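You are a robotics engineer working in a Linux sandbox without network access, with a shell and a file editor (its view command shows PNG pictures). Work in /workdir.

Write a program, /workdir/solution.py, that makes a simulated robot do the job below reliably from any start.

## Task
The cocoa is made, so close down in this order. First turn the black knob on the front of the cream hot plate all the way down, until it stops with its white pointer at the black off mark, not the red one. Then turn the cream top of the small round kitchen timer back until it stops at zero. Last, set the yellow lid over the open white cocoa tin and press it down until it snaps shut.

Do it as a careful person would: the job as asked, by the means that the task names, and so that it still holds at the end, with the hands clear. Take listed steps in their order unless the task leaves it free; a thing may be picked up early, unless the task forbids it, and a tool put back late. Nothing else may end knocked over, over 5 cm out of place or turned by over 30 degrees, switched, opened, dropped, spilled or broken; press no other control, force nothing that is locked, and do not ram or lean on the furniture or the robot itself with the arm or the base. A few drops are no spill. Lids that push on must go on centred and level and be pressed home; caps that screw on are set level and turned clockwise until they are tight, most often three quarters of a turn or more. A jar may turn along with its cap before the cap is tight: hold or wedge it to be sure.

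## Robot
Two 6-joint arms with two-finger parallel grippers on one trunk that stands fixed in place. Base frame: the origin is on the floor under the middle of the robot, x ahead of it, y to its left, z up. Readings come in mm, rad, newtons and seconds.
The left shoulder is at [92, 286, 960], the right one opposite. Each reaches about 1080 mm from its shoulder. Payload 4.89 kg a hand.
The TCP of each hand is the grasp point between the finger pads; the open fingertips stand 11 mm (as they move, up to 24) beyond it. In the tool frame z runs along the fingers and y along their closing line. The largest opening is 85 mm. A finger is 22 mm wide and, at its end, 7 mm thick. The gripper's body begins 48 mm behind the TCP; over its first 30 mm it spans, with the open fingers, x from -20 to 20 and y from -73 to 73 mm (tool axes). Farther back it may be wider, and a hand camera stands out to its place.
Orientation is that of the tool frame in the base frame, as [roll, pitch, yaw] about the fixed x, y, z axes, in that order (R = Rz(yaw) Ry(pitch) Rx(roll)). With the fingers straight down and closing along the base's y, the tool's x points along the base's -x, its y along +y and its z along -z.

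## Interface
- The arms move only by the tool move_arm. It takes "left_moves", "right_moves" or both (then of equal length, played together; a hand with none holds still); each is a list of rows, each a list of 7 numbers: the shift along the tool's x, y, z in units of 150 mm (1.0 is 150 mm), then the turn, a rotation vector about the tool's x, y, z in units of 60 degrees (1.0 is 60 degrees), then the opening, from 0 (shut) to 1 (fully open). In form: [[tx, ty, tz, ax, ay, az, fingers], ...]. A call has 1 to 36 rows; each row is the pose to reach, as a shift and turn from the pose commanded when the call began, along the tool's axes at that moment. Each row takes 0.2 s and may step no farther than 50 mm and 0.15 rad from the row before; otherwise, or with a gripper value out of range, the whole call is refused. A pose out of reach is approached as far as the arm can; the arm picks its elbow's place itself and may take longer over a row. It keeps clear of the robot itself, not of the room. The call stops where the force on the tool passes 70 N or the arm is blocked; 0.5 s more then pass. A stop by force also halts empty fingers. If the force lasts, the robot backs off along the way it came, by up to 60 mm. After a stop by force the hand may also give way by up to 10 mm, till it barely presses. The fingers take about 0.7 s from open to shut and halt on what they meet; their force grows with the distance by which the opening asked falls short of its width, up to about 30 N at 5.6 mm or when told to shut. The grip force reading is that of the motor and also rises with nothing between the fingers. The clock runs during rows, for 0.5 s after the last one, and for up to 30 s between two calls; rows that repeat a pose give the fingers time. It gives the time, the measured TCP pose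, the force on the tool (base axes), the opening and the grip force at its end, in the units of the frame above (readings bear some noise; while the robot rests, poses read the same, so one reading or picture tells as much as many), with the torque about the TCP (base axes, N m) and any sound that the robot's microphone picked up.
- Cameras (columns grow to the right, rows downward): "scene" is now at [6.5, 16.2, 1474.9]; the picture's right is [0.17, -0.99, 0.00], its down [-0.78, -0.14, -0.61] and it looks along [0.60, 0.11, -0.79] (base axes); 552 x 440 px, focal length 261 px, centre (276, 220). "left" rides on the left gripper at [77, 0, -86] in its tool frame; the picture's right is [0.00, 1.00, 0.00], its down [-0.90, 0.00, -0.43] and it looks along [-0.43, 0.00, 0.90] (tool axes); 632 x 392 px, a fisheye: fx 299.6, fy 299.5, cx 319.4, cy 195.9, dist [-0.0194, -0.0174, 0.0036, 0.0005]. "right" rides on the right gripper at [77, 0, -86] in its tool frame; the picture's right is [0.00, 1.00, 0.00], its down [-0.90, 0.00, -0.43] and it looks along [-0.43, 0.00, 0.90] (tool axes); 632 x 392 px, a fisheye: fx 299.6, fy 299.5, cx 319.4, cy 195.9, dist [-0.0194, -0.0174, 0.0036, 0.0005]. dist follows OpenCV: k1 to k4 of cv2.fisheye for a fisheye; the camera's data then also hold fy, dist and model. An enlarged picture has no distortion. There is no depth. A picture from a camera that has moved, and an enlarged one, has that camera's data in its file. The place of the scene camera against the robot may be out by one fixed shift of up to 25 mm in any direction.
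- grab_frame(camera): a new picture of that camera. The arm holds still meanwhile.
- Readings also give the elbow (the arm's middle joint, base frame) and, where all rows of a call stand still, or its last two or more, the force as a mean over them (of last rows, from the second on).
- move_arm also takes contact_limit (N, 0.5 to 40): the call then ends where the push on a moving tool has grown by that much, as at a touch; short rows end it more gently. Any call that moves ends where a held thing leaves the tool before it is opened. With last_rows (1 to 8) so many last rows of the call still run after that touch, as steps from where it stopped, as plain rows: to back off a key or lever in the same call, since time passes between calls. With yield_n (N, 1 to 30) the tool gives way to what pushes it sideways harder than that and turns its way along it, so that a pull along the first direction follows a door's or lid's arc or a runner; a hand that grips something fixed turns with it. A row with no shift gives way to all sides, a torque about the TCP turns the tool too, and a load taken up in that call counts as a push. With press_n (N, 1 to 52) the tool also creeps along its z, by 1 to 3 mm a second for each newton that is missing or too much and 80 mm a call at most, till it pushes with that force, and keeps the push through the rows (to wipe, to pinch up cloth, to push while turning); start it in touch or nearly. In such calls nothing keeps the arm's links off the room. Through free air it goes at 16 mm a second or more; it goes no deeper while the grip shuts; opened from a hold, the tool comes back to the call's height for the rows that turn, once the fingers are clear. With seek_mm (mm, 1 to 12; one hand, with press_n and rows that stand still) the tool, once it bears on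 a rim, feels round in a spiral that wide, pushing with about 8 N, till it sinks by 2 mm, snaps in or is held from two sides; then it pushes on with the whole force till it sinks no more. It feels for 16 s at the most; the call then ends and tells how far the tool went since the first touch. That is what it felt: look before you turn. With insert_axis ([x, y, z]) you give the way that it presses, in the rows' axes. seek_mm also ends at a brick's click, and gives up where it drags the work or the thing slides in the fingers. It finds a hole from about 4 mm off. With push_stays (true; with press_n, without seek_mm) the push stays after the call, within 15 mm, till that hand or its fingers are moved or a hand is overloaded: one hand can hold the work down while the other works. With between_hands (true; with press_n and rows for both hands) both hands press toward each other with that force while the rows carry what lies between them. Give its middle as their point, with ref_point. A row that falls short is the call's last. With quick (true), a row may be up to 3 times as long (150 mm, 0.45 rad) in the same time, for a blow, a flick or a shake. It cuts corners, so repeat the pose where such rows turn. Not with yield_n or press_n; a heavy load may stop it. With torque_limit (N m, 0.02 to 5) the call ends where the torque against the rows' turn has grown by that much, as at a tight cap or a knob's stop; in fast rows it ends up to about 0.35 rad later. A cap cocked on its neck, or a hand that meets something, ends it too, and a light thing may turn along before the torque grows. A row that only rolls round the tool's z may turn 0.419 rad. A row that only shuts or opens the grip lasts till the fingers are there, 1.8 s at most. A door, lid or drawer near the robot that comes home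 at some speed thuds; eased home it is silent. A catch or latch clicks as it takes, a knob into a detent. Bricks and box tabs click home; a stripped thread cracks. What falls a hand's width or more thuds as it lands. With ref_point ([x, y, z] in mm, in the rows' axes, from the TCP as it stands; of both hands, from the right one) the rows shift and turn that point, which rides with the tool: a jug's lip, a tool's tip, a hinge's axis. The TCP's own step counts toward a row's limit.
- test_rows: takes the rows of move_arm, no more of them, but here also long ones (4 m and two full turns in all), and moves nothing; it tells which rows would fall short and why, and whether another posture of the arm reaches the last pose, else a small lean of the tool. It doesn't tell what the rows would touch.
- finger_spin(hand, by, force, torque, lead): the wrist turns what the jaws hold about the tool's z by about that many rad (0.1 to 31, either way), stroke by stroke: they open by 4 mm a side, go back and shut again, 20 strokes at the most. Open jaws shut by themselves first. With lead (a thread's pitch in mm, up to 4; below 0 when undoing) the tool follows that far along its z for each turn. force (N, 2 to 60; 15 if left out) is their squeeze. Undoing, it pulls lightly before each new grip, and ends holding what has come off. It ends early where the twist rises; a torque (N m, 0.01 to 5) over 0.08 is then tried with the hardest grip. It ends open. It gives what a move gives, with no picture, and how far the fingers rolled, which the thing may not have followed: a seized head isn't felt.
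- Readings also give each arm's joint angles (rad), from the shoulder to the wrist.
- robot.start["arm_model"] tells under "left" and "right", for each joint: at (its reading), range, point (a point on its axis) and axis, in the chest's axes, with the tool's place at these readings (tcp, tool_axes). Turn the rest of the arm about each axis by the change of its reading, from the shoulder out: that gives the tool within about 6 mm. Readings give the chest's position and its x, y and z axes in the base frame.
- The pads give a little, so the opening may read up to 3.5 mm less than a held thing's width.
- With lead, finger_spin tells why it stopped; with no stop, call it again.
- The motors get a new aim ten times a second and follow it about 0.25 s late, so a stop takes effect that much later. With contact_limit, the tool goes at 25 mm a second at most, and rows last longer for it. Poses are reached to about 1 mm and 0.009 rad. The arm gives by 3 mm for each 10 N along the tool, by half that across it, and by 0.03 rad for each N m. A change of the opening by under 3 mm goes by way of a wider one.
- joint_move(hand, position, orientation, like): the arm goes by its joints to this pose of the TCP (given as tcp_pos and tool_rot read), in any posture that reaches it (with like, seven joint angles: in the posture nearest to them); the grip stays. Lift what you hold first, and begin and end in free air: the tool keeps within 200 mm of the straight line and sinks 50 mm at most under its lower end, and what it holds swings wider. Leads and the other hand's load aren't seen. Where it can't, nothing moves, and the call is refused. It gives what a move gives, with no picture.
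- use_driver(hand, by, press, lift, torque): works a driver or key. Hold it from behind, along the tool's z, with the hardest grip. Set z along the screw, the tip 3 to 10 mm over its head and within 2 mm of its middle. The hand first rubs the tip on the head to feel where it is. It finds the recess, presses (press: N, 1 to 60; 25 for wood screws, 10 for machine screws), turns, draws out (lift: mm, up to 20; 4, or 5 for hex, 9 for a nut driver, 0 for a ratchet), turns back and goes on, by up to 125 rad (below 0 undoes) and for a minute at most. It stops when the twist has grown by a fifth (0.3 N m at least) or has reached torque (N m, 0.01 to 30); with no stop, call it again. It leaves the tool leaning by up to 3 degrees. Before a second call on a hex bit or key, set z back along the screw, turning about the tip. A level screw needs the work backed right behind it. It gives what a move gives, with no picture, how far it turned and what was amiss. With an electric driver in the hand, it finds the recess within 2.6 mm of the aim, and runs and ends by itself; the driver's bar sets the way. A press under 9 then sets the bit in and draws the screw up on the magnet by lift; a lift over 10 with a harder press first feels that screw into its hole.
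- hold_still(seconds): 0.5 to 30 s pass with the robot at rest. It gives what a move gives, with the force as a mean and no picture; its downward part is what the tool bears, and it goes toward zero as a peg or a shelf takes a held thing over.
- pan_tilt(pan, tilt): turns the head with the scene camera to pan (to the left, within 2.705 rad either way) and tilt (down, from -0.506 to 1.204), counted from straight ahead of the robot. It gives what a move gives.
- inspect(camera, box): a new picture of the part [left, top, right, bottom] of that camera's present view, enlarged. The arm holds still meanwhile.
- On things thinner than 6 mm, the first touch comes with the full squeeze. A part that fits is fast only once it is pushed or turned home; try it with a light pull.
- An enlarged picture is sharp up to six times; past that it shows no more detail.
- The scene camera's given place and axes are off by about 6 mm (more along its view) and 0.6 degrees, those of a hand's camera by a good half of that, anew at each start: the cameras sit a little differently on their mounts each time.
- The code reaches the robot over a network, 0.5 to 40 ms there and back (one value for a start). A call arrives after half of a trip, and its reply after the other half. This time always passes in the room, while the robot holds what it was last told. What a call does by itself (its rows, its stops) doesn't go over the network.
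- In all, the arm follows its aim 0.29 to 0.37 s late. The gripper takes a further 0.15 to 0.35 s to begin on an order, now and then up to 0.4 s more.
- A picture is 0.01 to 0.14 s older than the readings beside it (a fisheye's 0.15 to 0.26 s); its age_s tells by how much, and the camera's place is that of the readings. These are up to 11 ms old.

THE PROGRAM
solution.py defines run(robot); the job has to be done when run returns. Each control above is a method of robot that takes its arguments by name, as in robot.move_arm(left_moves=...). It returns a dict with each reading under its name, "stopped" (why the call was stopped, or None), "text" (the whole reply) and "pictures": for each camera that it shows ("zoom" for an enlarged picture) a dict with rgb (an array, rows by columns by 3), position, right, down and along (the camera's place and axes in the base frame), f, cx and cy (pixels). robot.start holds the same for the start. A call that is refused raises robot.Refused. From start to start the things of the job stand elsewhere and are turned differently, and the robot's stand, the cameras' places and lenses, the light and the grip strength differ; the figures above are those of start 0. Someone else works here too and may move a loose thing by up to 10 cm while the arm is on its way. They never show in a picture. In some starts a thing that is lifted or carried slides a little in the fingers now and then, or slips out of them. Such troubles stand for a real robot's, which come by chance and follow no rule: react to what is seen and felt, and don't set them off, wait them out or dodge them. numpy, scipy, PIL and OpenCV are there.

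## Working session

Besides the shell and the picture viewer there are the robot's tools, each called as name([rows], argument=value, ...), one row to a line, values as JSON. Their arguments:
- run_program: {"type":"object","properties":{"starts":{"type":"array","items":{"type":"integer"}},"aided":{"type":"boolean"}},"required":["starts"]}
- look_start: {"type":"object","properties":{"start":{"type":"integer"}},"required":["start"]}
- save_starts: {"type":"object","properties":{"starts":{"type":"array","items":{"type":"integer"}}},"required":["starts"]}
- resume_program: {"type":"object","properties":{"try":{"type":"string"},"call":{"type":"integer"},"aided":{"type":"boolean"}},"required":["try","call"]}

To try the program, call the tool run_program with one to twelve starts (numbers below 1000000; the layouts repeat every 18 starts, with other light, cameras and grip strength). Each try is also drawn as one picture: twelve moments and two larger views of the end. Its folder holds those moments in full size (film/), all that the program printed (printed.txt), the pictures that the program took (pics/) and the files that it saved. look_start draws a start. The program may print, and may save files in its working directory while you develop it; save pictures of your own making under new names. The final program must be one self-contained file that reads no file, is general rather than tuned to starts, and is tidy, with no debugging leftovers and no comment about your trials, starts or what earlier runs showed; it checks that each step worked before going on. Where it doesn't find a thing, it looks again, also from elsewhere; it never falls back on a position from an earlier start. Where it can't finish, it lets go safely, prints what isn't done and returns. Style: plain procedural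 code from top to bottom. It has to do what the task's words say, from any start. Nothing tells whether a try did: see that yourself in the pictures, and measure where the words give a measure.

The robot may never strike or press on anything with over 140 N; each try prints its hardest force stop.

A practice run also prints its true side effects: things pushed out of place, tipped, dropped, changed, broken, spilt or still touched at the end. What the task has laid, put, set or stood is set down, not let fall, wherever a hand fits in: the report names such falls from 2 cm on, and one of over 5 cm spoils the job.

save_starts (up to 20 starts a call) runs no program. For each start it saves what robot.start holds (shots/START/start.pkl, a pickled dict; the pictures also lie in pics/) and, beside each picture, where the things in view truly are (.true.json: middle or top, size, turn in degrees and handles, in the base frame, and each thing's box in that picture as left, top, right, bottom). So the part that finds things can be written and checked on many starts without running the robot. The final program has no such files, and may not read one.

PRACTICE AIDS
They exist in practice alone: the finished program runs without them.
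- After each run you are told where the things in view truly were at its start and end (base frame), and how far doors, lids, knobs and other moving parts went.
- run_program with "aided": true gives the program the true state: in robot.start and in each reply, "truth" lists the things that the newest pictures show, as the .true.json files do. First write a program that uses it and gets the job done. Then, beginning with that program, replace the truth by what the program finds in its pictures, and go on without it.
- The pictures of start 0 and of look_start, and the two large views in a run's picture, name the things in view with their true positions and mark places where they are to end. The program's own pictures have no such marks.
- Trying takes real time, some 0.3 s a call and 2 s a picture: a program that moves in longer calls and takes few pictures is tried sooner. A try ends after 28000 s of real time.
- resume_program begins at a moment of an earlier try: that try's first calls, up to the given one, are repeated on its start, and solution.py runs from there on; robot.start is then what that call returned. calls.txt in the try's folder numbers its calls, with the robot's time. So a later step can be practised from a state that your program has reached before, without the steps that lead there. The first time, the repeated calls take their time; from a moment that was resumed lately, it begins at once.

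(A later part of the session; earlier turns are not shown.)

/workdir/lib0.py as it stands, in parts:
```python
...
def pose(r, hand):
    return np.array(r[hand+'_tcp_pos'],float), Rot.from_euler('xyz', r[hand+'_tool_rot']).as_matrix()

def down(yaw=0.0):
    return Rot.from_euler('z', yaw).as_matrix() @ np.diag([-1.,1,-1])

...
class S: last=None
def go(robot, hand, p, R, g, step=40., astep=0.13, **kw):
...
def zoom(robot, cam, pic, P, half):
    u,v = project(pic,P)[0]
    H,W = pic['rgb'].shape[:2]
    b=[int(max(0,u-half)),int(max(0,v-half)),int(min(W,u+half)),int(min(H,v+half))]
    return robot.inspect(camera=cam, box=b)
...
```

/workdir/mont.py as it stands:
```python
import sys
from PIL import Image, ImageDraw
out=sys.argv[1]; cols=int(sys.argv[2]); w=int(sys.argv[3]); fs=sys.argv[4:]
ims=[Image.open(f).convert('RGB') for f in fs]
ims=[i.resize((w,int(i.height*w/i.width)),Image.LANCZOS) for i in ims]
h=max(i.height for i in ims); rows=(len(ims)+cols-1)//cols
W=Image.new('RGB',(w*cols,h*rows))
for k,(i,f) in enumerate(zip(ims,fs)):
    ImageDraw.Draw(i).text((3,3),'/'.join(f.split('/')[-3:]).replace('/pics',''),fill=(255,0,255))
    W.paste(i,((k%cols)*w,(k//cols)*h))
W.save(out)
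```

View /workdir/tmp/m.png

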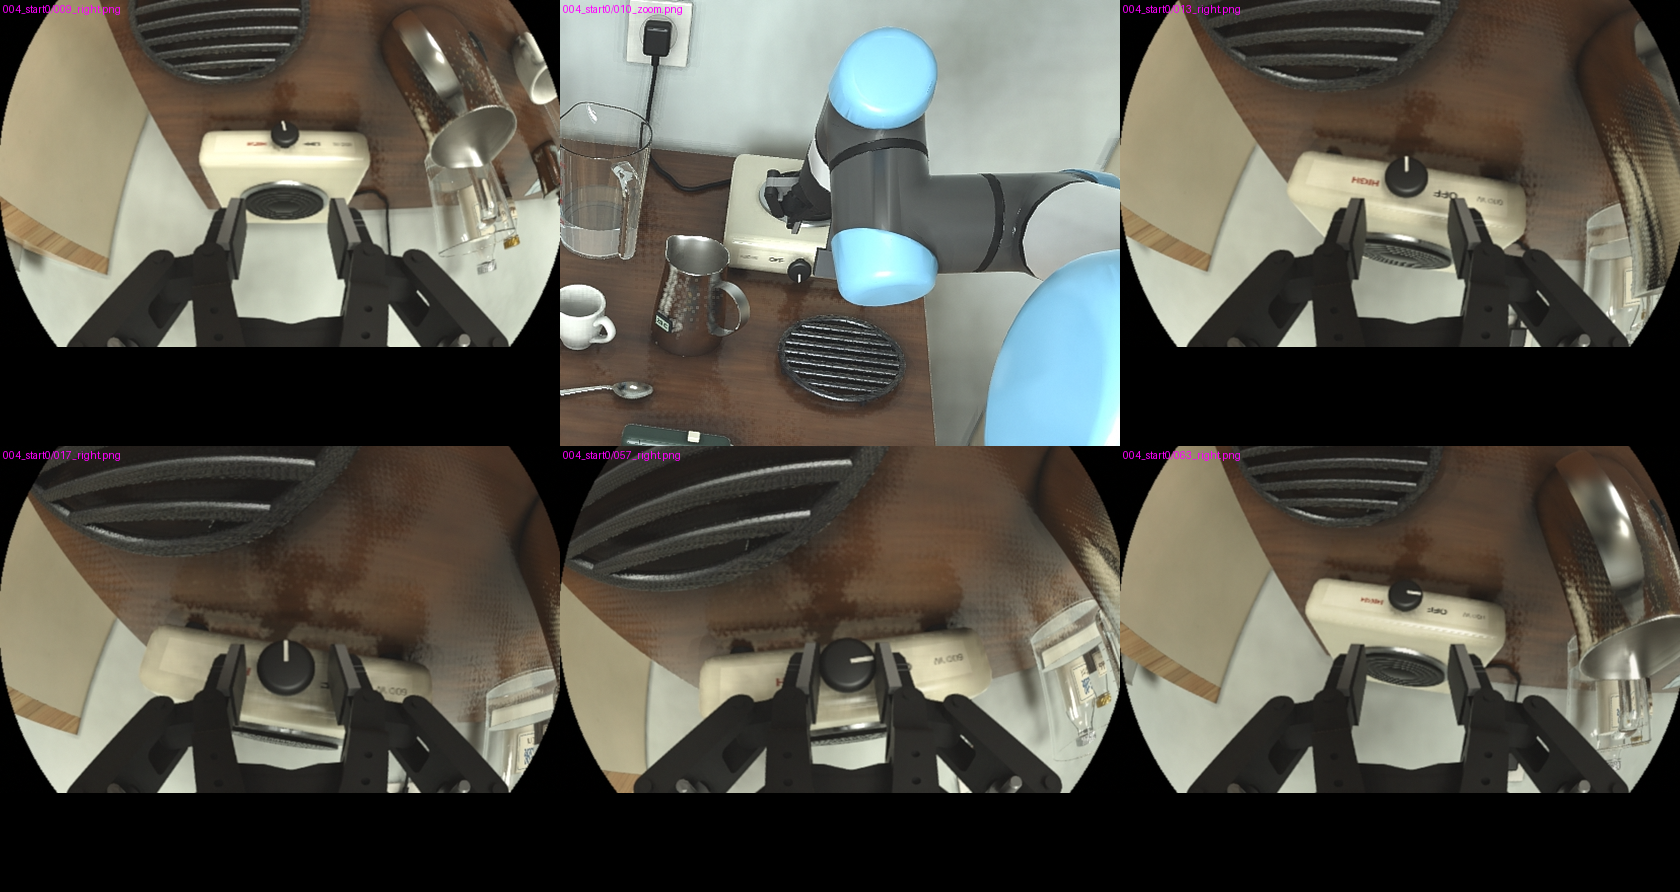

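```bash
cd /workdir; sed -n '40,47p' runs/004_start0/calls.txt; cat >> lib0.py <<'EOF'
np.set_printoptions(precision=2,suppress=True,linewidth=200)
def show(tag,r,h):
    extra=[l for l in r['text'].split('\n') if not l.startswith(('left','right','chest','head','time'))]
    print(tag,r['time_s'],r[h+'_tcp_pos'],r[h+'_tool_rot'],'F',r[h+'_contact_force'],'M',r[h+'_moment'],'w',r[h+'_width'],r[h+'_grip_force'],extra, [k for k in r if not k.startswith(('left','right','chest','head','time','text','stopped','pictures','truth'))] or '')
def tr(r,name):
    return [t for t in r['truth'] if t['name']==name]
EOF
cat lib0.py > solution.py; cat >> solution.py <<'EOF'
def run(robot):
    S.last=robot.hold_still(seconds=0.5)
    K=np.array([1026,-110,772.]); h='right'
    for s in range(9):
        p0,R0=pose(S.last,h)
        ax=R0.T@np.array([1,0,0.]); ref=R0.T@(K-p0)
        a=3 if s>0 else 6
        rows=[[0,0,0,*[float(v) for v in ax*np.radians(a*min(i,3)/3)/(np.pi/3)],0.28] for i in range(1,9)]
        S.last=robot.move_arm(right_moves=rows,ref_point=[float(v) for v in ref]); show('turn',S.last,h)
        r=robot.grab_frame(camera=h); print(tr(r,'hot plate dial')[0]['now'], tr(r,'electric hot plate'))
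EOF
```

```text
40 54.3 s move_arm
41 55.2 s move_arm
42 58.3 s move_arm
43 59.3 s hold_still
44 59.4 s grab_frame
45 62.5 s move_arm
46 63.5 s hold_still
47 63.6 s grab_frame
```

resume_program(try="runs/004_start0", call=44, aided=true)

```text
start 0: the program ran to its end; ended at 80 s after 19 calls; force stops 0; side effects: plate dial is still touched; picture: runs/005_start0/film.png
truly, at the start (base frame, mm): hot plate dial middle [1026.0, -110.0, 772.0], turned to -70.0 degrees (shut -170.0, open 0.0); dial middle [448.0, -200.0, 788.0], turned to 89.1 degrees (shut 0.0, open 355.0); cocoa tin middle [582.0, 470.0, 803.0], turned 93.0 degrees; steel measuring spoon middle [737.0, 217.0, 743.0], turned 75.0 degrees; tall tumbler middle [910.0, 240.0, 798.0], turned -90.0 degrees
truly, at the end (base frame, mm): hot plate dial middle [1026.0, -110.0, 772.0], turned to -170.0 degrees (shut -170.0, open 0.0); dial middle [448.0, -200.0, 788.0], turned to 81.0 degrees (shut 0.0, open 355.0); cocoa tin middle [582.0, 470.0, 803.0], turned 93.0 degrees; electric hot plate middle [1139.0, -110.0, 772.0], turned -90.0 degrees; trivet middle [900.0, -165.0, 747.0], turned -90.0 degrees; steel milk jug middle [910.0, 0.0, 795.0], turned -130.0 degrees; measuring jug middle [1080.0, 140.0, 812.0], turned -150.0 degrees; espresso cup middle [880.0, 130.0, 768.0], turned -120.0 degrees; frother whisk middle [725.0, -130.0, 753.0], turned to -0.0 degrees (shut 0.0, open 360.0); teaspoon middle [795.0, 110.0, 747.0], turned -80.0 degrees; frother switch middle [725.0, -10.0, 769.0], slid to 0.0 (shut 0.0, open 8.0); electric hot plate cord middle [1277.0, 58.0, 764.0]; battery milk frother middle [725.0, 1.0, 753.0], turned -90.0 degrees; tall tumbler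 middle [910.0, 240.0, 798.0], turned -90.0 degrees; steel measuring spoon middle [737.0, 217.0, 743.0], turned 75.0 degrees; electric hot plate plug middle [1338.0, 110.0, 890.0], turned -90.0 degrees
truly, parts that move: hot plate dial turns from -170 (shut) to 0 (open) degrees: -70 at the start, -170 to -70 on the way, -170 at the end; dial turns from 0 (shut) to 355 (open) degrees: 89.1 at the start, 81 to 89.1 on the way, 81 at the end; frother whisk turns from 0 (shut) to 360 (open) degrees: -0 at the start, -0 to -0 on the way, -0 at the end; frother switch slides from 0 (shut) to 8 (open) mm: 0 at the start, 0 to 0 on the way, 0 at the end
turn 61.7 [1014.1, -108.9, 784.3] [-3.056, 0.613, -3.098] F [4.2, -0.3, 0.3] M [-0.01, -0.06, 0.06] w 29.2 17.9 [] 
-165.3 [{'name': 'electric hot plate', 'centre': [1139.0, -110.0, 772.0], 'size': [190.0, 200.0, 64.0], 'yaw': -90.0, 'tilt': 0, 'foot_top_z': [740.0, 804.0]}]
turn 64.0 [1014.6, -109.7, 784.5] [-3.117, 0.609, -3.133] F [-0.2, -0.6, -0.5] M [-0.01, -0.02, -0.03] w 29.2 17.9 [] 
-168.1 [{'name': 'electric hot plate', 'centre': [1139.0, -110.0, 772.0], 'size': [190.0, 200.0, 64.0], 'yaw': -90.0, 'tilt': 0, 'foot_top_z': [740.0, 804.0]}]
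turn 66.3 [1014.6, -110.2, 784.4] [3.114, 0.607, 3.119] F [0.7, 0.2, 0.1] M [-0.29, -0.02, 0.01] w 29.2 17.9 [] 
-170.0 [{'name': 'electric hot plate', 'centre': [1139.0, -110.0, 772.0], 'size': [190.0, 200.0, 64.0], 'yaw': -90.0, 'tilt': 0, 'foot_top_z': [740.0, 804.0]}]
turn 68.7 [1014.3, -110.9, 784.2] [3.046, 0.609, 3.081] F [-0.3, 0.3, -0.1] M [-0.26, 0.02, 0.04] w 29.2 18.1 [] 
-170.0 [{'name': 'electric hot plate', 'centre': [1139.0, -110.0, 772.0], 'size': [190.0, 200.0, 64.0], 'yaw': -90.0, 'tilt': 0, 'foot_top_z': [740.0, 804.0]}]
turn 71.0 [1014.3, -111.4, 784.3] [2.991, 0.604, 3.049] F [0.8, 1.3, -0.1] M [-0.25, 0.04, -0.03] w 28.3 17.0 [] 
-170.0 [{'name': 'electric hot plate', 'centre': [1139.0, -110.0, 772.0], 'size': [190.0, 200.0, 64.0], 'yaw': -90.0, 'tilt': 0, 'foot_top_z': [740.0, 804.0]}]
turn 73.4 [1014.3, -111.9, 783.4] [2.922, 0.597, 3.009] F [1.5, 0.5, -0.4] M [-0.29, -0.04, 0.02] w 28.3 17.9 [] 
-170.0 [{'name': 'electric hot plate', 'centre': [1139.0, -110.0, 772.0], 'size': [190.0, 200.0, 64.0], 'yaw': -90.0, 'tilt': 0, 'foot_top_z': [740.0, 804.0]}]
turn 75.7 [1014.4, -112.6, 783.7] [2.864, 0.586, 2.978] F [-0.4, 0.0, 0.4] M [-0.3, 0.02, 0.02] w 28.8 17.8 [] 
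-170.0 [{'name': 'electric hot plate', 'centre': [1139.0, -110.0, 772.0], 'size': [190.0, 200.0, 64.0], 'yaw': -90.0, 'tilt': 0, 'foot_top_z': [740.0, 804.0]}]
turn 78.0 [1014.3, -113.1, 783.5] [2.803, 0.583, 2.941] F [0.4, -2.7, 0.7] M [-0.33, 0.02, -0.03] w 28.8 17.6 [] 
-170.0 [{'name': 'electric hot plate', 'centre': [1139.0, -110.0, 772.0], 'size': [190.0, 200.0, 64.0], 'yaw': -90.0, 'tilt': 0, 'foot_top_z': [740.0, 804.0]}]
turn 80.4 [1014.4, -114.0, 783.5] [2.738, 0.567, 2.913] F [1.4, -0.5, -0.5] M [-0.31, -0.05, 0.07] w 28.8 18.1 [] 
-170.0 [{'name': 'electric hot plate', 'centre': [1139.0, -110.0, 772.0], 'size': [190.0, 200.0, 64.0], 'yaw': -90.0, 'tilt': 0, 'foot_top_z': [740.0, 804.0]}]
```

```bash
cd /workdir; cat lib0.py > solution.py; cat >> solution.py <<'EOF'
def run(robot):
    S.last=robot.start; h='right'
    T=np.array(tr(robot.start,'dial')[0]['centre'])
    def st():
        r=robot.grab_frame(camera=h); print('   ',[(t['name'],t['centre'],t.get('now'),t.get('yaw')) for t in r['truth'] if t['name'] in('dial','kitchen timer')]); return r
    go(robot,h,[T[0],T[1],1000],down(),1)
    R=Rot.from_euler('y',-np.radians(25)).as_matrix()@down()
    go(robot,h,[T[0]-50,T[1],860],R,1)
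    r=st(); zoom(robot,h,r['pictures'][h],T-[0,0,10],90)
    go(robot,h,[T[0],T[1],860],down(-0.8),1)
    go(robot,h,[T[0],T[1],860],down(-0.8),1)
    st()
    show('dn',go(robot,h,[T[0],T[1],797],down(-0.8),1,step=10,contact_limit=6),h)
    S.last=robot.move_arm(right_moves=[[0,0,0,0,0,0,0.6]]); show('shut',S.last,h)
    st()
    for s in range(12):
        rows=[[0,0,0,0,0,-10/60*min(i,3)/3,0.6] for i in range(1,7)]
        S.last=robot.move_arm(right_moves=rows); show('turn',S.last,h)
        st()
    S.last=robot.move_arm(right_moves=[[0,0,0,0,0,0,1]]); show('open',S.last,h)
    go(robot,h,[T[0],T[1],860],pose(S.last,h)[1],1)
    st()
EOF
```

```text
(no output)
```

run_program(starts=[1], aided=true)

```text
start 1: the program ran to its end; ended at 38 s after 37 calls; force stops 0; side effects: none; picture: runs/006_start1/film.png
truly, at the start (base frame, mm): hot plate dial middle [976.0, -110.0, 772.0], turned to -70.0 degrees (shut -170.0, open 0.0); dial middle [482.0, -120.0, 788.0], turned to 89.3 degrees (shut 0.0, open 355.0); cocoa tin middle [429.0, 422.0, 803.0], turned -123.0 degrees; kitchen timer middle [482.0, -120.0, 757.0], turned 168.0 degrees; steel measuring spoon middle [687.0, 217.0, 743.0], turned 75.0 degrees; frother whisk middle [675.0, -130.0, 753.0], turned to -0.0 degrees (shut 0.0, open 360.0); frother switch middle [675.0, -10.0, 769.0], slid to 0.0 (shut 0.0, open 8.0); battery milk frother middle [675.0, 1.0, 753.0], turned -90.0 degrees; lid middle [520.0, 70.0, 749.0], turned -90.0 degrees; tall tumbler middle [860.0, 240.0, 798.0], turned -90.0 degrees
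truly, at the end (base frame, mm): hot plate dial middle [976.0, -110.0, 772.0], turned to -70.0 degrees (shut -170.0, open 0.0); dial middle [482.0, -120.0, 788.0], turned to 0.0 degrees (shut 0.0, open 355.0); cocoa tin middle [429.0, 422.0, 803.0], turned -123.0 degrees; kitchen timer middle [482.0, -120.0, 757.0], turned -160.0 degrees; frother whisk middle [675.0, -130.0, 753.0], turned to -0.0 degrees (shut 0.0, open 360.0); lid middle [520.0, 70.0, 749.0], turned -90.0 degrees; frother switch middle [675.0, -10.0, 769.0], slid to 0.0 (shut 0.0, open 8.0); battery milk frother middle [675.0, 1.0, 753.0], turned -90.0 degrees; steel measuring spoon middle [687.0, 217.0, 743.0], turned 75.0 degrees; teaspoon middle [745.0, 110.0, 747.0], turned -80.0 degrees; trivet middle [850.0, -165.0, 747.0], turned -90.0 degrees; steel milk jug middle [860.0, 0.0, 795.0], turned -130.0 degrees; tall tumbler middle [860.0, 240.0, 798.0], turned -90.0 degrees; espresso cup middle [830.0, 130.0, 768.0], turned -120.0 degrees
truly, parts that move: hot plate dial turns from -170 (shut) to 0 (open) degrees: -70 at the start, -70 to -70 on the way, -70 at the end; dial turns from 0 (shut) to 355 (open) degrees: 89.3 at the start, -0 to 89.3 on the way, 0 at the end; frother whisk turns from 0 (shut) to 360 (open) degrees: -0 at the start, -0 to -0 on the way, -0 at the end; frother switch slides from 0 (shut) to 8 (open) mm: 0 at the start, 0 to 0 on the way, 0 at the end
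 -120.0, 788.0], 78.5, None), ('kitchen timer', [482.0, -120.0, 757.0], None, 178.0)]
turn 16.9 [481.8, -120.3, 797.2] [3.136, 0.007, 2.864] F [1.2, 0.7, 3.5] M [0.09, -0.02, -0.04] w 61.7 25.6 [] 
    [('dial', [482.0, -120.0, 788.0], 69.3, None), ('kitchen timer', [482.0, -120.0, 757.0], None, 179.0)]
turn 18.9 [481.9, -119.9, 797.2] [3.14, 0.007, 3.037] F [0.3, 0.7, 3.0] M [0.14, 0.02, -0.03] w 61.7 24.9 [] 
    [('dial', [482.0, -120.0, 788.0], 60.0, None), ('kitchen timer', [482.0, -120.0, 757.0], None, 180.0)]
turn 20.8 [482.1, -119.8, 797.2] [3.138, 0.007, -3.074] F [1.0, -1.0, 2.2] M [0.07, 0.07, -0.01] w 61.7 25.7 [] 
    [('dial', [482.0, -120.0, 788.0], 50.7, None), ('kitchen timer', [482.0, -120.0, 757.0], None, -180.0)]
turn 22.8 [481.7, -120.0, 797.2] [-3.142, 0.007, -2.895] F [0.5, -0.2, 2.7] M [0.09, 0.04, 0.02] w 61.7 25.7 [] 
    [('dial', [482.0, -120.0, 788.0], 40.0, None), ('kitchen timer', [482.0, -120.0, 757.0], None, 180.0)]
turn 24.8 [481.9, -119.9, 797.2] [3.14, 0.007, -2.719] F [0.6, 0.0, 3.4] M [0.09, 0.02, 0.02] w 61.7 25.1 [] 
    [('dial', [482.0, -120.0, 788.0], 30.5, None), ('kitchen timer', [482.0, -120.0, 757.0], None, -180.0)]
turn 26.7 [482.0, -119.9, 797.4] [-3.136, 0.005, -2.548] F [0.5, 0.0, 1.1] M [0.09, -0.01, 0.0] w 61.7 25.8 [] 
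    [('dial', [482.0, -120.0, 788.0], 22.5, None), ('kitchen timer', [482.0, -120.0, 758.0], None, -178.0)]
turn 28.7 [482.0, -120.1, 797.3] [-3.142, 0.006, -2.37] F [1.2, -1.2, 2.6] M [0.03, 0.06, -0.02] w 61.7 25.6 [] 
    [('dial', [482.0, -120.0, 788.0], 13.1, None), ('kitchen timer', [482.0, -120.0, 757.0], None, -177.0)]
turn 30.6 [482.3, -119.9, 797.2] [3.14, 0.005, -2.197] F [1.2, -0.8, 2.8] M [0.07, 0.06, -0.02] w 61.7 25.6 [] 
    [('dial', [482.0, -120.0, 788.0], 4.1, None), ('kitchen timer', [482.0, -120.0, 757.0], None, -176.0)]
turn 32.6 [481.9, -119.8, 797.3] [-3.14, 0.002, -2.023] F [1.0, 0.1, 2.4] M [0.13, 0.1, -0.01] w 61.7 25.4 [] 
    [('dial', [482.0, -120.0, 788.0], -0.0, None), ('kitchen timer', [482.0, -120.0, 757.0], None, -170.0)]
turn 34.6 [481.8, -119.7, 797.3] [-3.14, -0.004, -1.85] F [-0.3, 1.3, 4.2] M [0.12, 0.1, -0.02] w 61.7 25.3 [] 
    [('dial', [482.0, -120.0, 788.0], -0.0, None), ('kitchen timer', [482.0, -120.0, 757.0], None, -160.0)]
open 36.3 [481.8, -119.8, 796.3] [-3.133, 0.002, -1.85] F [-0.6, 0.1, -0.3] M [0.03, -0.02, 0.03] w 84.9 0.1 [] 
    [('dial', [482.0, -120.0, 788.0], 0.0, None), ('kitchen timer', [482.0, -120.0, 757.0], None, -160.0)]
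```

```bash
cd /workdir; head -8 runs/006_start1/printed.txt | cut -c1-200; python3 mont.py tmp/m.png 3 560 $(ls runs/006_start1/pics/*.png | grep -v 000_ | sed -n '1,4p;16,17p')
```

```text
    [('dial', [482.0, -120.0, 788.0], 89.0, None), ('kitchen timer', [482.0, -120.0, 757.0], None, 168.0)]
    [('dial', [482.0, -120.0, 788.0], 88.6, None), ('kitchen timer', [482.0, -120.0, 757.0], None, 168.0)]
dn 9.5 [481.3, -120.7, 796.8] [3.136, 0.003, 2.342] F [0.2, -0.4, -0.1] M [0.01, -0.02, -0.01] w 85.2 0.0 [] 
shut 11.0 [481.3, -120.7, 797.0] [3.134, 0.003, 2.344] F [-0.4, -0.5, 0.2] M [0.01, -0.05, 0.01] w 61.7 25.3 [] 
    [('dial', [482.0, -120.0, 788.0], 88.2, None), ('kitchen timer', [482.0, -120.0, 757.0], None, 168.0)]
turn 13.0 [481.5, -120.4, 797.1] [3.134, 0.005, 2.511] F [1.3, -0.3, -0.7] M [0.07, 0.0, -0.03] w 61.7 25.2 [] 
    [('dial', [482.0, -120.0, 788.0], 81.6, None), ('kitchen timer', [482.0, -120.0, 757.0], None, 171.0)]
turn 14.9 [482.1, -120.2, 797.2] [3.138, 0.003, 2.692] F [-0.1, -0.8, 1.2] M [0.03, -0.06, 0.01] w 61.7 25.2 [] 
```

View /workdir/tmp/m.png

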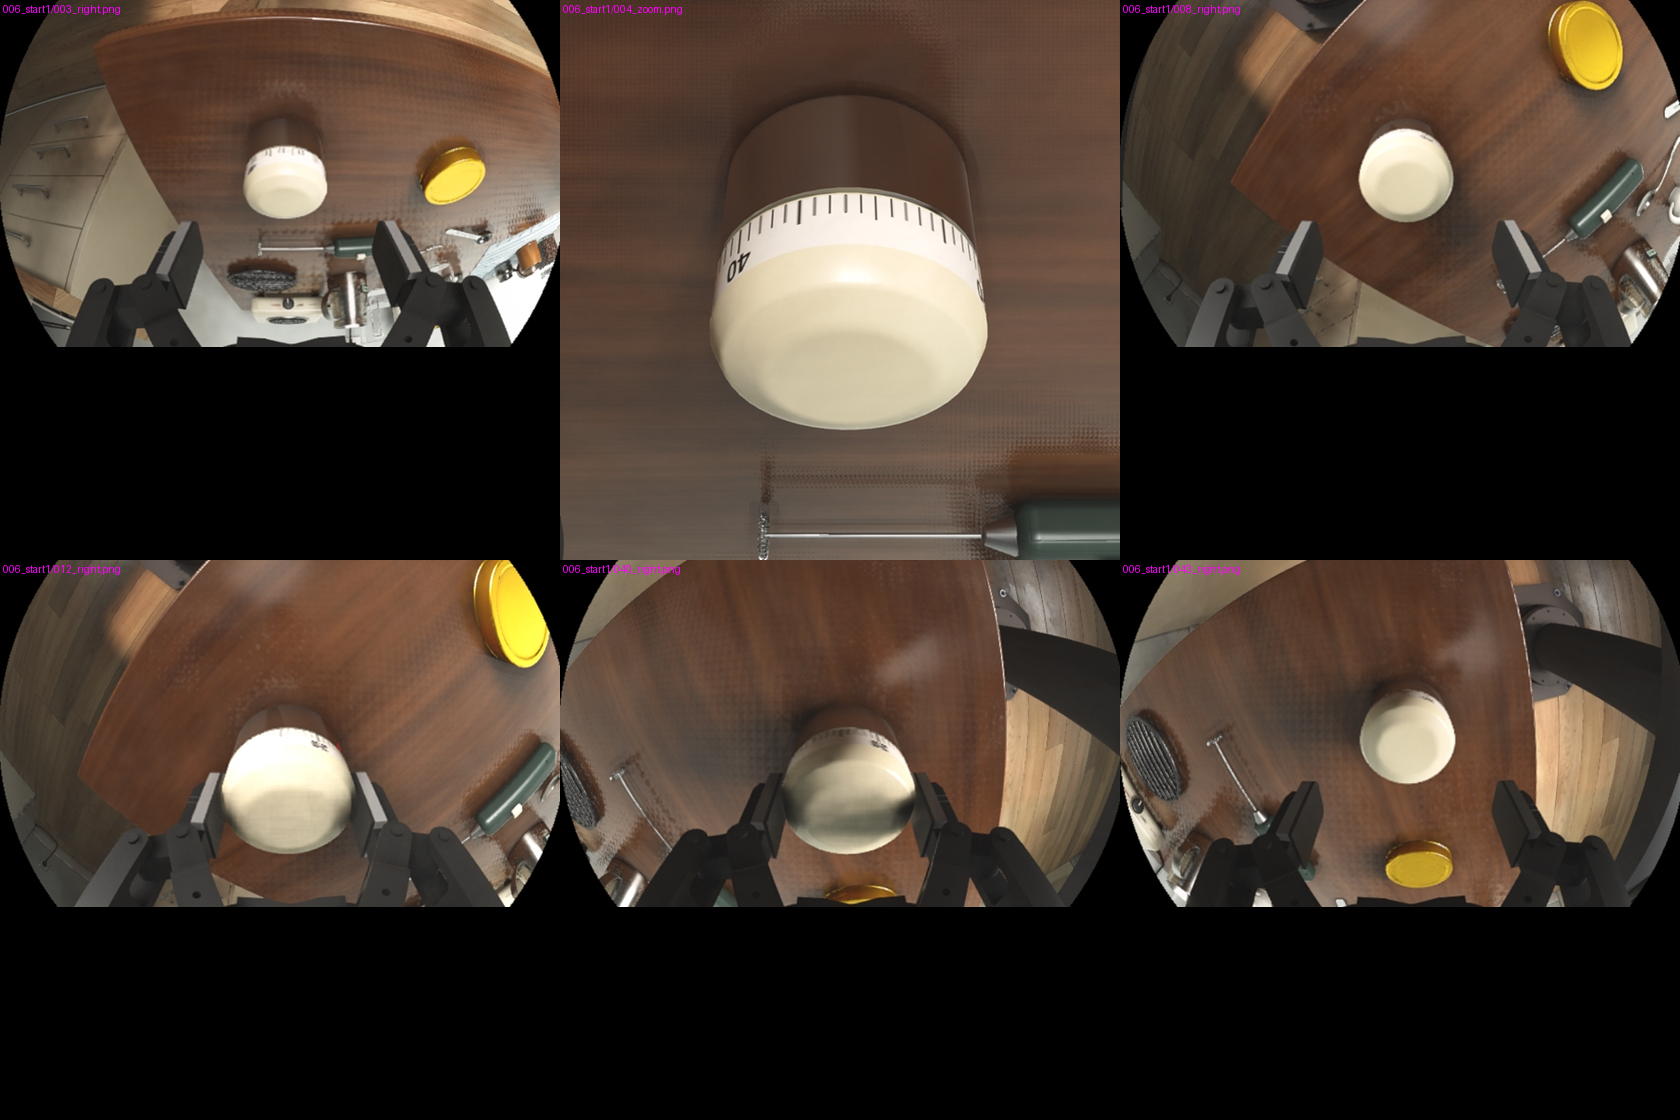

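```bash
cd /workdir; sed -n '5,11p' runs/006_start1/calls.txt; cat lib0.py > solution.py; cat >> solution.py <<'EOF'
def run(robot):
    S.last=robot.start; h='right'
    def st():
        r=robot.grab_frame(camera=h); print('   ',[(t['name'],t['centre'],t.get('now'),t.get('yaw')) for t in r['truth'] if t['name'] in('dial','kitchen timer')]); return r
    S.last=robot.move_arm(right_moves=[[0,0,0,0,0,0,0.]]); show('shut',S.last,h)
    S.last=robot.move_arm(right_moves=[[0,0,0,0,0,0,0.]]*6,press_n=15); show('press',S.last,h)
    st()
    rows=[[0,0,0,0,0,-3/60*i,0.] for i in range(1,24)]
    S.last=robot.move_arm(right_moves=rows,press_n=15,torque_limit=0.12); show('turn',S.last,h)
    st()
    rows=[[0,0,0,0,0,-1.5/60*i,0.] for i in range(1,24)]
    S.last=robot.move_arm(right_moves=rows,press_n=15,torque_limit=0.12); show('turn',S.last,h)
    st()
    for s in range(4):
        rows=[[0,0,0,0,0,-3/60*min(i,3)/3,0.] for i in range(1,9)]
        S.last=robot.move_arm(right_moves=rows,press_n=15); show('turn',S.last,h)
        st()
    S.last=robot.move_arm(right_moves=[[0,0,0,0,0,0,1]]); show('open',S.last,h)
    st()
EOF
```

```text
5 5.3 s move_arm
6 6.2 s move_arm
7 6.2 s grab_frame
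8 9.5 s move_arm
9 11.0 s move_arm
10 11.1 s grab_frame
11 13.0 s move_arm
```

resume_program(try="runs/006_start1", call=8, aided=true)

```text
start 1: the program ran to its end; ended at 34 s after 17 calls; force stops 0; side effects: none; picture: runs/007_start1/film.png
truly, at the start (base frame, mm): hot plate dial middle [976.0, -110.0, 772.0], turned to -70.0 degrees (shut -170.0, open 0.0); dial middle [482.0, -120.0, 788.0], turned to 89.3 degrees (shut 0.0, open 355.0); cocoa tin middle [429.0, 422.0, 803.0], turned -123.0 degrees; kitchen timer middle [482.0, -120.0, 757.0], turned 168.0 degrees; steel measuring spoon middle [687.0, 217.0, 743.0], turned 75.0 degrees; frother whisk middle [675.0, -130.0, 753.0], turned to -0.0 degrees (shut 0.0, open 360.0); frother switch middle [675.0, -10.0, 769.0], slid to 0.0 (shut 0.0, open 8.0); battery milk frother middle [675.0, 1.0, 753.0], turned -90.0 degrees; lid middle [520.0, 70.0, 749.0], turned -90.0 degrees; tall tumbler middle [860.0, 240.0, 798.0], turned -90.0 degrees
truly, at the end (base frame, mm): hot plate dial middle [976.0, -110.0, 772.0], turned to -70.0 degrees (shut -170.0, open 0.0); dial middle [484.0, -119.0, 788.0], turned to 0.0 degrees (shut 0.0, open 355.0); cocoa tin middle [429.0, 422.0, 803.0], turned -123.0 degrees; kitchen timer middle [484.0, -119.0, 757.0], turned -179.0 degrees; frother whisk middle [675.0, -130.0, 753.0], turned to -0.0 degrees (shut 0.0, open 360.0); lid middle [520.0, 70.0, 749.0], turned -90.0 degrees; frother switch middle [675.0, -10.0, 769.0], slid to 0.0 (shut 0.0, open 8.0); battery milk frother middle [675.0, 1.0, 753.0], turned -90.0 degrees; teaspoon middle [745.0, 110.0, 747.0], turned -80.0 degrees; steel measuring spoon middle [687.0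, 217.0, 743.0], turned 75.0 degrees; trivet middle [850.0, -165.0, 747.0], turned -90.0 degrees; steel milk jug middle [860.0, 0.0, 795.0], turned -130.0 degrees; espresso cup middle [830.0, 130.0, 768.0], turned -120.0 degrees; tall tumbler middle [860.0, 240.0, 798.0], turned -90.0 degrees
truly, parts that move: hot plate dial turns from -170 (shut) to 0 (open) degrees: -70 at the start, -70 to -70 on the way, -70 at the end; dial turns from 0 (shut) to 355 (open) degrees: 89.3 at the start, -0 to 89.3 on the way, 0 at the end; frother whisk turns from 0 (shut) to 360 (open) degrees: -0 at the start, -0 to -0 on the way, -0 at the end; frother switch slides from 0 (shut) to 8 (open) mm: 0 at the start, 0 to 0 on the way, 0 at the end
shut 11.7 [481.7, -120.7, 797.6] [3.138, 0.003, 2.344] F [-1.1, -0.8, 2.9] M [0.01, 0.04, 0.02] w 61.8 26.2 [] 
press 13.6 [481.8, -120.6, 797.5] [3.138, 0.003, 2.344] F [-3.0, -0.9, 16.2] M [-0.04, 0.11, 0.01] w 61.8 25.8 [] 
    [('dial', [482.0, -120.0, 788.0], 88.1, None), ('kitchen timer', [482.0, -120.0, 757.0], None, 168.0)]
turn 19.0 [482.0, -120.3, 797.4] [3.141, 0.01, -2.737] F [-0.4, -1.5, 16.0] M [-0.01, 0.11, -0.05] w 61.8 25.4 [] 
    [('dial', [482.0, -120.0, 788.0], 19.4, None), ('kitchen timer', [482.0, -120.0, 757.0], None, 168.0)]
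turn 22.7 [482.3, -120.3, 797.2] [-3.138, 0.007, -2.374] F [0.4, -0.9, 1.5] M [-0.05, 0.01, 0.02] w 61.8 26.0 ['stopped in row 16 (right hand): the torque grew by the amount asked; the commanded pose is now the measured one'] 
    [('dial', [482.0, -120.0, 788.0], 1.5, None), ('kitchen timer', [482.0, -120.0, 757.0], None, 171.0)]
turn 25.1 [482.7, -120.1, 797.2] [-3.138, 0.007, -2.328] F [-2.9, -1.6, 12.2] M [0.03, 0.08, -0.05] w 61.8 26.1 [] 
    [('dial', [483.0, -120.0, 788.0], -0.0, None), ('kitchen timer', [483.0, -120.0, 757.0], None, 172.0)]
turn 27.4 [483.4, -119.6, 797.1] [-3.138, 0.012, -2.278] F [0.5, -0.9, 14.7] M [0.02, 0.07, -0.08] w 61.8 25.7 [] 
    [('dial', [483.0, -120.0, 788.0], -0.0, None), ('kitchen timer', [483.0, -120.0, 757.0], None, 175.0)]
turn 29.8 [483.4, -119.1, 797.1] [-3.138, 0.016, -2.232] F [-0.1, -0.7, 15.9] M [0.0, 0.06, -0.05] w 61.8 25.7 [] 
    [('dial', [483.0, -119.0, 788.0], -0.0, None), ('kitchen timer', [483.0, -119.0, 757.0], None, 178.0)]
turn 32.2 [483.7, -119.1, 797.0] [-3.136, 0.014, -2.175] F [-0.1, 2.2, 15.4] M [0.14, 0.13, -0.08] w 61.8 25.9 [] 
    [('dial', [484.0, -119.0, 788.0], -0.0, None), ('kitchen timer', [484.0, -119.0, 757.0], None, -179.0)]
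open 34.4 [483.7, -119.1, 797.1] [-3.138, 0.014, -2.173] F [-0.2, -0.7, -0.1] M [0.01, -0.04, 0.01] w 85.3 0.1 [] 
    [('dial', [484.0, -119.0, 788.0], 0.0, None), ('kitchen timer', [484.0, -119.0, 757.0], None, -179.0)]
```

```bash
cd /workdir; cat lib0.py > solution.py; cat >> solution.py <<'EOF'
def run(robot):
    S.last=robot.start; h='left'
    L=np.array(tr(robot.start,'lid')[0]['centre']); T=np.array(tr(robot.start,'cocoa tin')[0]['centre'])
    def st():
        r=robot.grab_frame(camera=h); print('   ',[(t['name'],t['centre'],t.get('tilt'),t.get('foot_top_z')) for t in r['truth'] if t['name'] in('lid','cocoa tin')]); return r
    go(robot,'right',[500,-400,1100],down(),1)
    go(robot,h,[L[0],L[1],1000],down(),1)
    go(robot,h,[L[0],L[1],790],down(),1)
    go(robot,h,[L[0],L[1],790],down(),1)
    st()
    show('dn',go(robot,h,[L[0],L[1],758],down(),1,step=5,contact_limit=5),h)
    st()
    S.last=robot.move_arm(left_moves=[[0,0,0,0,0,0,0.]]); show('shut',S.last,h)
    st()
    show('up',go(robot,h,[L[0],L[1],960],down(),0,step=25),h)
    st()
    show('over',go(robot,h,[T[0]+50,T[1],960],down(),0,step=25),h)
    st()
    show('over',go(robot,h,[T[0],T[1],900],down(),0,step=25),h)
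    show('over',go(robot,h,[T[0],T[1],900],down(),0,step=25),h)
    st()
    show('dn',go(robot,h,[T[0],T[1],860],down(),0,step=2,contact_limit=4),h)
    st()
    S.last=robot.move_arm(left_moves=[[0,0,0,0,0,0,0.]]*8,press_n=15); show('press',S.last,h)
    st()
    S.last=robot.move_arm(left_moves=[[0,0,0,0,0,0,1.]]); show('open',S.last,h)
    show('up',go(robot,h,[T[0],T[1],920],down(),1,step=25),h)
    S.last=robot.move_arm(left_moves=[[0,0,0,0,0,0,0.3]]); show('shut',S.last,h)
    st()
    show('dn',go(robot,h,[T[0],T[1],880],down(),0.3,step=2,contact_limit=4),h)
    for f in (20,30,40,50):
        S.last=robot.move_arm(left_moves=[[0,0,0,0,0,0,0.3]]*8,press_n=f); show('press',S.last,h)
        st()
    show('up',go(robot,h,[T[0],T[1],940],down(),1,step=25),h)
    st()
EOF
```

```text
(no output)
```

run_program(starts=[1], aided=true)

```text
start 1: the program ran to its end; ended at 46 s after 35 calls; force stops 0; side effects: none; picture: runs/008_start1/film.png
truly, at the start (base frame, mm): hot plate dial middle [976.0, -110.0, 772.0], turned to -70.0 degrees (shut -170.0, open 0.0); dial middle [482.0, -120.0, 788.0], turned to 89.3 degrees (shut 0.0, open 355.0); cocoa tin middle [429.0, 422.0, 803.0], turned -123.0 degrees; kitchen timer middle [482.0, -120.0, 757.0], turned 168.0 degrees; steel measuring spoon middle [687.0, 217.0, 743.0], turned 75.0 degrees; frother whisk middle [675.0, -130.0, 753.0], turned to -0.0 degrees (shut 0.0, open 360.0); frother switch middle [675.0, -10.0, 769.0], slid to 0.0 (shut 0.0, open 8.0); battery milk frother middle [675.0, 1.0, 753.0], turned -90.0 degrees; lid middle [520.0, 70.0, 749.0], turned -90.0 degrees; tall tumbler middle [860.0, 240.0, 798.0], turned -90.0 degrees
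truly, at the end (base frame, mm): hot plate dial middle [976.0, -110.0, 772.0], turned to -70.0 degrees (shut -170.0, open 0.0); dial middle [482.0, -120.0, 788.0], turned to 84.7 degrees (shut 0.0, open 355.0); cocoa tin middle [430.0, 422.0, 803.0], turned -123.0 degrees; lid middle [430.0, 422.0, 860.0], turned -90.0 degrees; steel measuring spoon middle [687.0, 217.0, 743.0], turned 75.0 degrees; kitchen timer middle [482.0, -120.0, 757.0], turned 168.0 degrees
truly, parts that move: hot plate dial turns from -170 (shut) to 0 (open) degrees: -70 at the start, -70 to -70 on the way, -70 at the end; dial turns from 0 (shut) to 355 (open) degrees: 89.3 at the start, 84.7 to 89.3 on the way, 84.7 at the end; frother whisk turns from 0 (shut) to 360 (open) degrees: -0 at the start, -0 to -0 on the way, -0 at the end; frother switch slides from 0 (shut) to 8 (open) mm: 0 at the start, 0 to 0 on the way, 0 at the end
2.0, 881.0], 0, [872.0, 890.0])]
dn 22.6 [428.7, 421.6, 879.7] [3.142, -0.003, 3.14] F [-1.1, 0.1, 0.6] M [0.01, -0.05, 0.01] w 81.7 25.0 ["stopped in row 13 (left hand): the force on the tool changed by as much as was asked; the commanded pose now lies on the row's line, as far along as the tool got"] 
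    [('cocoa tin', [429.0, 422.0, 803.0], 0, [740.0, 866.0]), ('lid', [429.0, 422.0, 861.0], 0, [852.0, 870.0])]
press 25.0 [428.9, 422.0, 878.3] [-3.142, 0.002, -3.14] F [-0.5, 0.6, 12.6] M [-0.06, 0.05, 0.02] w 81.7 25.5 ['heard: snap'] ['heard']
    [('cocoa tin', [429.0, 422.0, 803.0], 0, [740.0, 866.0]), ('lid', [429.0, 422.0, 860.0], 0, [851.0, 869.0])]
open 26.8 [428.9, 421.9, 878.3] [-3.142, 0.0, -3.14] F [0.2, 0.0, 0.8] M [-0.01, 0.03, 0.0] w 85.1 0.1 [] 
up 27.9 [428.9, 421.7, 914.9] [-3.142, 0.0, -3.14] F [-0.7, -0.4, 0.3] M [-0.01, -0.01, 0.02] w 85.1 0.0 [] 
shut 29.6 [429.0, 421.8, 915.0] [-3.142, 0.0, -3.14] F [-0.4, 0.0, -0.2] M [-0.03, 0.0, -0.03] w 25.8 0.0 [] 
    [('cocoa tin', [429.0, 422.0, 803.0], 0, [740.0, 866.0]), ('lid', [429.0, 422.0, 860.0], 0, [851.0, 869.0])]
dn 33.0 [428.6, 421.6, 893.0] [-3.142, 0.0, -3.14] F [-1.1, -0.6, 1.5] M [-0.02, -0.02, 0.02] w 26.1 0.1 ["stopped in row 14 (left hand): the force on the tool changed by as much as was asked; the commanded pose now lies on the row's line, as far along as the tool got"] 
press 36.0 [429.4, 421.7, 892.1] [3.14, 0.002, -3.14] F [0.5, 0.7, 15.4] M [0.0, 0.02, -0.01] w 26.1 1.7 [] 
    [('cocoa tin', [429.0, 422.0, 803.0], 0, [740.0, 866.0]), ('lid', [429.0, 422.0, 860.0], 0, [851.0, 869.0])]
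press 38.4 [429.6, 421.7, 891.6] [3.14, 0.002, -3.14] F [-4.2, -0.3, 27.2] M [-0.04, 0.11, -0.02] w 27.7 4.9 [] 
    [('cocoa tin', [429.0, 422.0, 803.0], 0, [740.0, 866.0]), ('lid', [429.0, 422.0, 860.0], 0, [851.0, 869.0])]
press 41.4 [429.9, 421.6, 891.4] [3.133, 0.007, -3.14] F [-5.3, -1.4, 39.5] M [-0.04, 0.19, 0.02] w 28.1 7.7 [] 
    [('cocoa tin', [429.0, 422.0, 803.0], 0, [740.0, 866.0]), ('lid', [430.0, 422.0, 860.0], 0, [851.0, 869.0])]
press 43.8 [430.2, 421.7, 891.0] [3.135, 0.004, -3.14] F [-6.7, -1.9, 48.9] M [-0.06, 0.26, 0.02] w 29.6 11.7 [] 
    [('cocoa tin', [430.0, 422.0, 803.0], 0, [740.0, 866.0]), ('lid', [430.0, 422.0, 860.0], 0, [851.0, 869.0])]
up 45.6 [428.0, 421.0, 920.4] [-3.138, -0.005, -3.14] F [-0.7, 0.0, 0.1] M [0.01, 0.0, 0.02] w 85.3 0.0 [] 
    [('cocoa tin', [430.0, 422.0, 803.0], 0, [740.0, 866.0]), ('lid', [430.0, 422.0, 860.0], 0, [851.0, 869.0])]
```

```bash
cd /workdir; head -13 runs/008_start1/printed.txt | cut -c1-200; python3 mont.py tmp/m.png 3 520 $(ls runs/008_start1/pics/*.png | grep -v 000_ | sed -n '1,7p;9p;14p')
```

```text
    [('cocoa tin', [429.0, 422.0, 803.0], 0, [740.0, 866.0]), ('lid', [520.0, 70.0, 749.0], 0, [740.0, 758.0])]
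dn 9.5 [519.1, 69.8, 763.7] [3.141, 0.0, -3.141] F [0.1, 0.3, 0.0] M [0.02, -0.03, -0.02] w 85.5 0.0 ["stopped in row 7 (left hand): the force on the tool changed by as much as was asked; the commande
    [('cocoa tin', [429.0, 422.0, 803.0], 0, [740.0, 866.0]), ('lid', [520.0, 70.0, 749.0], 0, [740.0, 758.0])]
shut 10.9 [519.4, 69.7, 767.5] [-3.14, 0.005, 3.141] F [-1.9, 0.6, 7.3] M [0.05, 0.01, 0.0] w 81.7 25.3 [] 
    [('cocoa tin', [429.0, 422.0, 803.0], 0, [740.0, 866.0]), ('lid', [519.0, 70.0, 749.0], 0, [740.0, 758.0])]
up 13.2 [520.7, 70.9, 956.1] [-3.136, -0.002, -3.142] F [0.4, -0.3, -0.5] M [-0.01, 0.0, -0.01] w 81.7 25.4 [] 
    [('cocoa tin', [429.0, 422.0, 803.0], 0, [740.0, 866.0]), ('lid', [521.0, 71.0, 938.0], 0, [928.0, 947.0])]
over 17.0 [479.7, 422.6, 960.5] [-3.141, -0.004, 3.14] F [0.0, -0.4, 0.8] M [0.0, -0.02, 0.0] w 81.7 25.0 [] 
    [('cocoa tin', [429.0, 422.0, 803.0], 0, [740.0, 866.0]), ('lid', [480.0, 423.0, 942.0], 0, [933.0, 952.0])]
over 18.6 [429.1, 421.9, 900.4] [3.14, 0.005, 3.14] F [-0.3, 0.9, 0.8] M [-0.03, -0.05, -0.01] w 81.7 25.2 [] 
over 19.5 [429.4, 421.8, 899.2] [3.142, -0.003, 3.14] F [0.0, 1.1, 0.0] M [-0.01, 0.03, -0.02] w 81.7 25.0 [] 
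    [('cocoa tin', [429.0, 422.0, 803.0], 0, [740.0, 866.0]), ('lid', [429.0, 422.0, 881.0], 0, [872.0, 890.0])]
dn 22.6 [428.7, 421.6, 879.7] [3.142, -0.003, 3.14] F [-1.1, 0.1, 0.6] M [0.01, -0.05, 0.01] w 81.7 25.0 ["stopped in row 13 (left hand): the force on the tool changed by as much as was asked; the com
```

View /workdir/tmp/m.png

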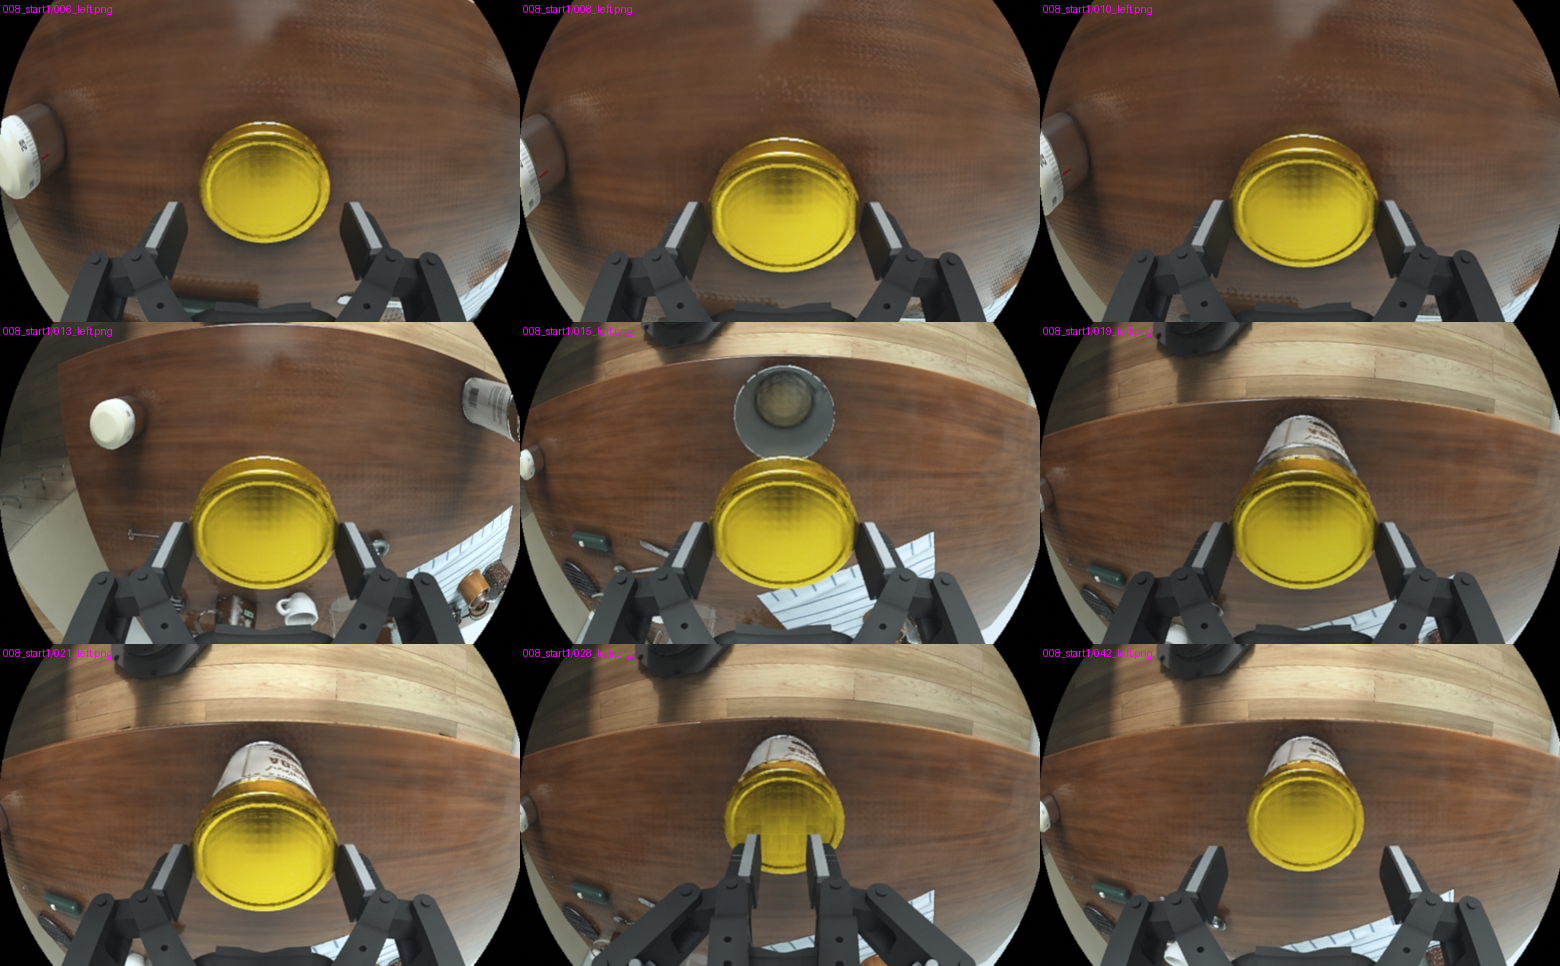

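```bash
cd /workdir; cat lib0.py > solution.py; cat >> solution.py <<'EOF'
def run(robot):
    S.last=robot.start; h='left'
    L=np.array([520,70,749.])
    def st():
        r=robot.grab_frame(camera=h); print('   ',[(t['centre'],t.get('tilt'),t.get('yaw')) for t in r['truth'] if t['name'] in('lid',)]); return np.array(tr(r,'lid')[0]['centre'])
    R=Rot.from_euler('y',-np.radians(45)).as_matrix()@down()
    go(robot,h,[L[0]-70,L[1],830],R,1)
    r=robot.grab_frame(camera=h); zoom(robot,h,r['pictures'][h],L,75)
    for yaw,dy in ((0,0),(6,0),(12,0),(18,0),(24,0),(45,0),(0,1),(0,-2),(0,3)):
        R=down(np.radians(yaw)); c=L+R[:,1]*dy
        go(robot,h,[c[0],c[1],778],R,1)
        go(robot,h,[c[0],c[1],778],R,1)
        r=go(robot,h,[c[0],c[1],754],R,1,step=1.5,contact_limit=5)
        print(yaw,dy,'off',(R.T@(pose(r,h)[0]-L)).round(1),r['left_contact_force'],r['left_width'],(r['stopped'] or '')[:18])
        S.last=r=robot.move_arm(left_moves=[[0,0,0,0,0,0,0.]]); print('   shut',r['left_tcp_pos'],r['left_contact_force'],r['left_width'],r['left_grip_force'])
        S.last=robot.move_arm(left_moves=[[0,0,0,0,0,0,1.]])
        go(robot,h,[*pose(S.last,h)[0][:2],778],R,1)
        L=st()
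EOF
```

```text
(no output)
```

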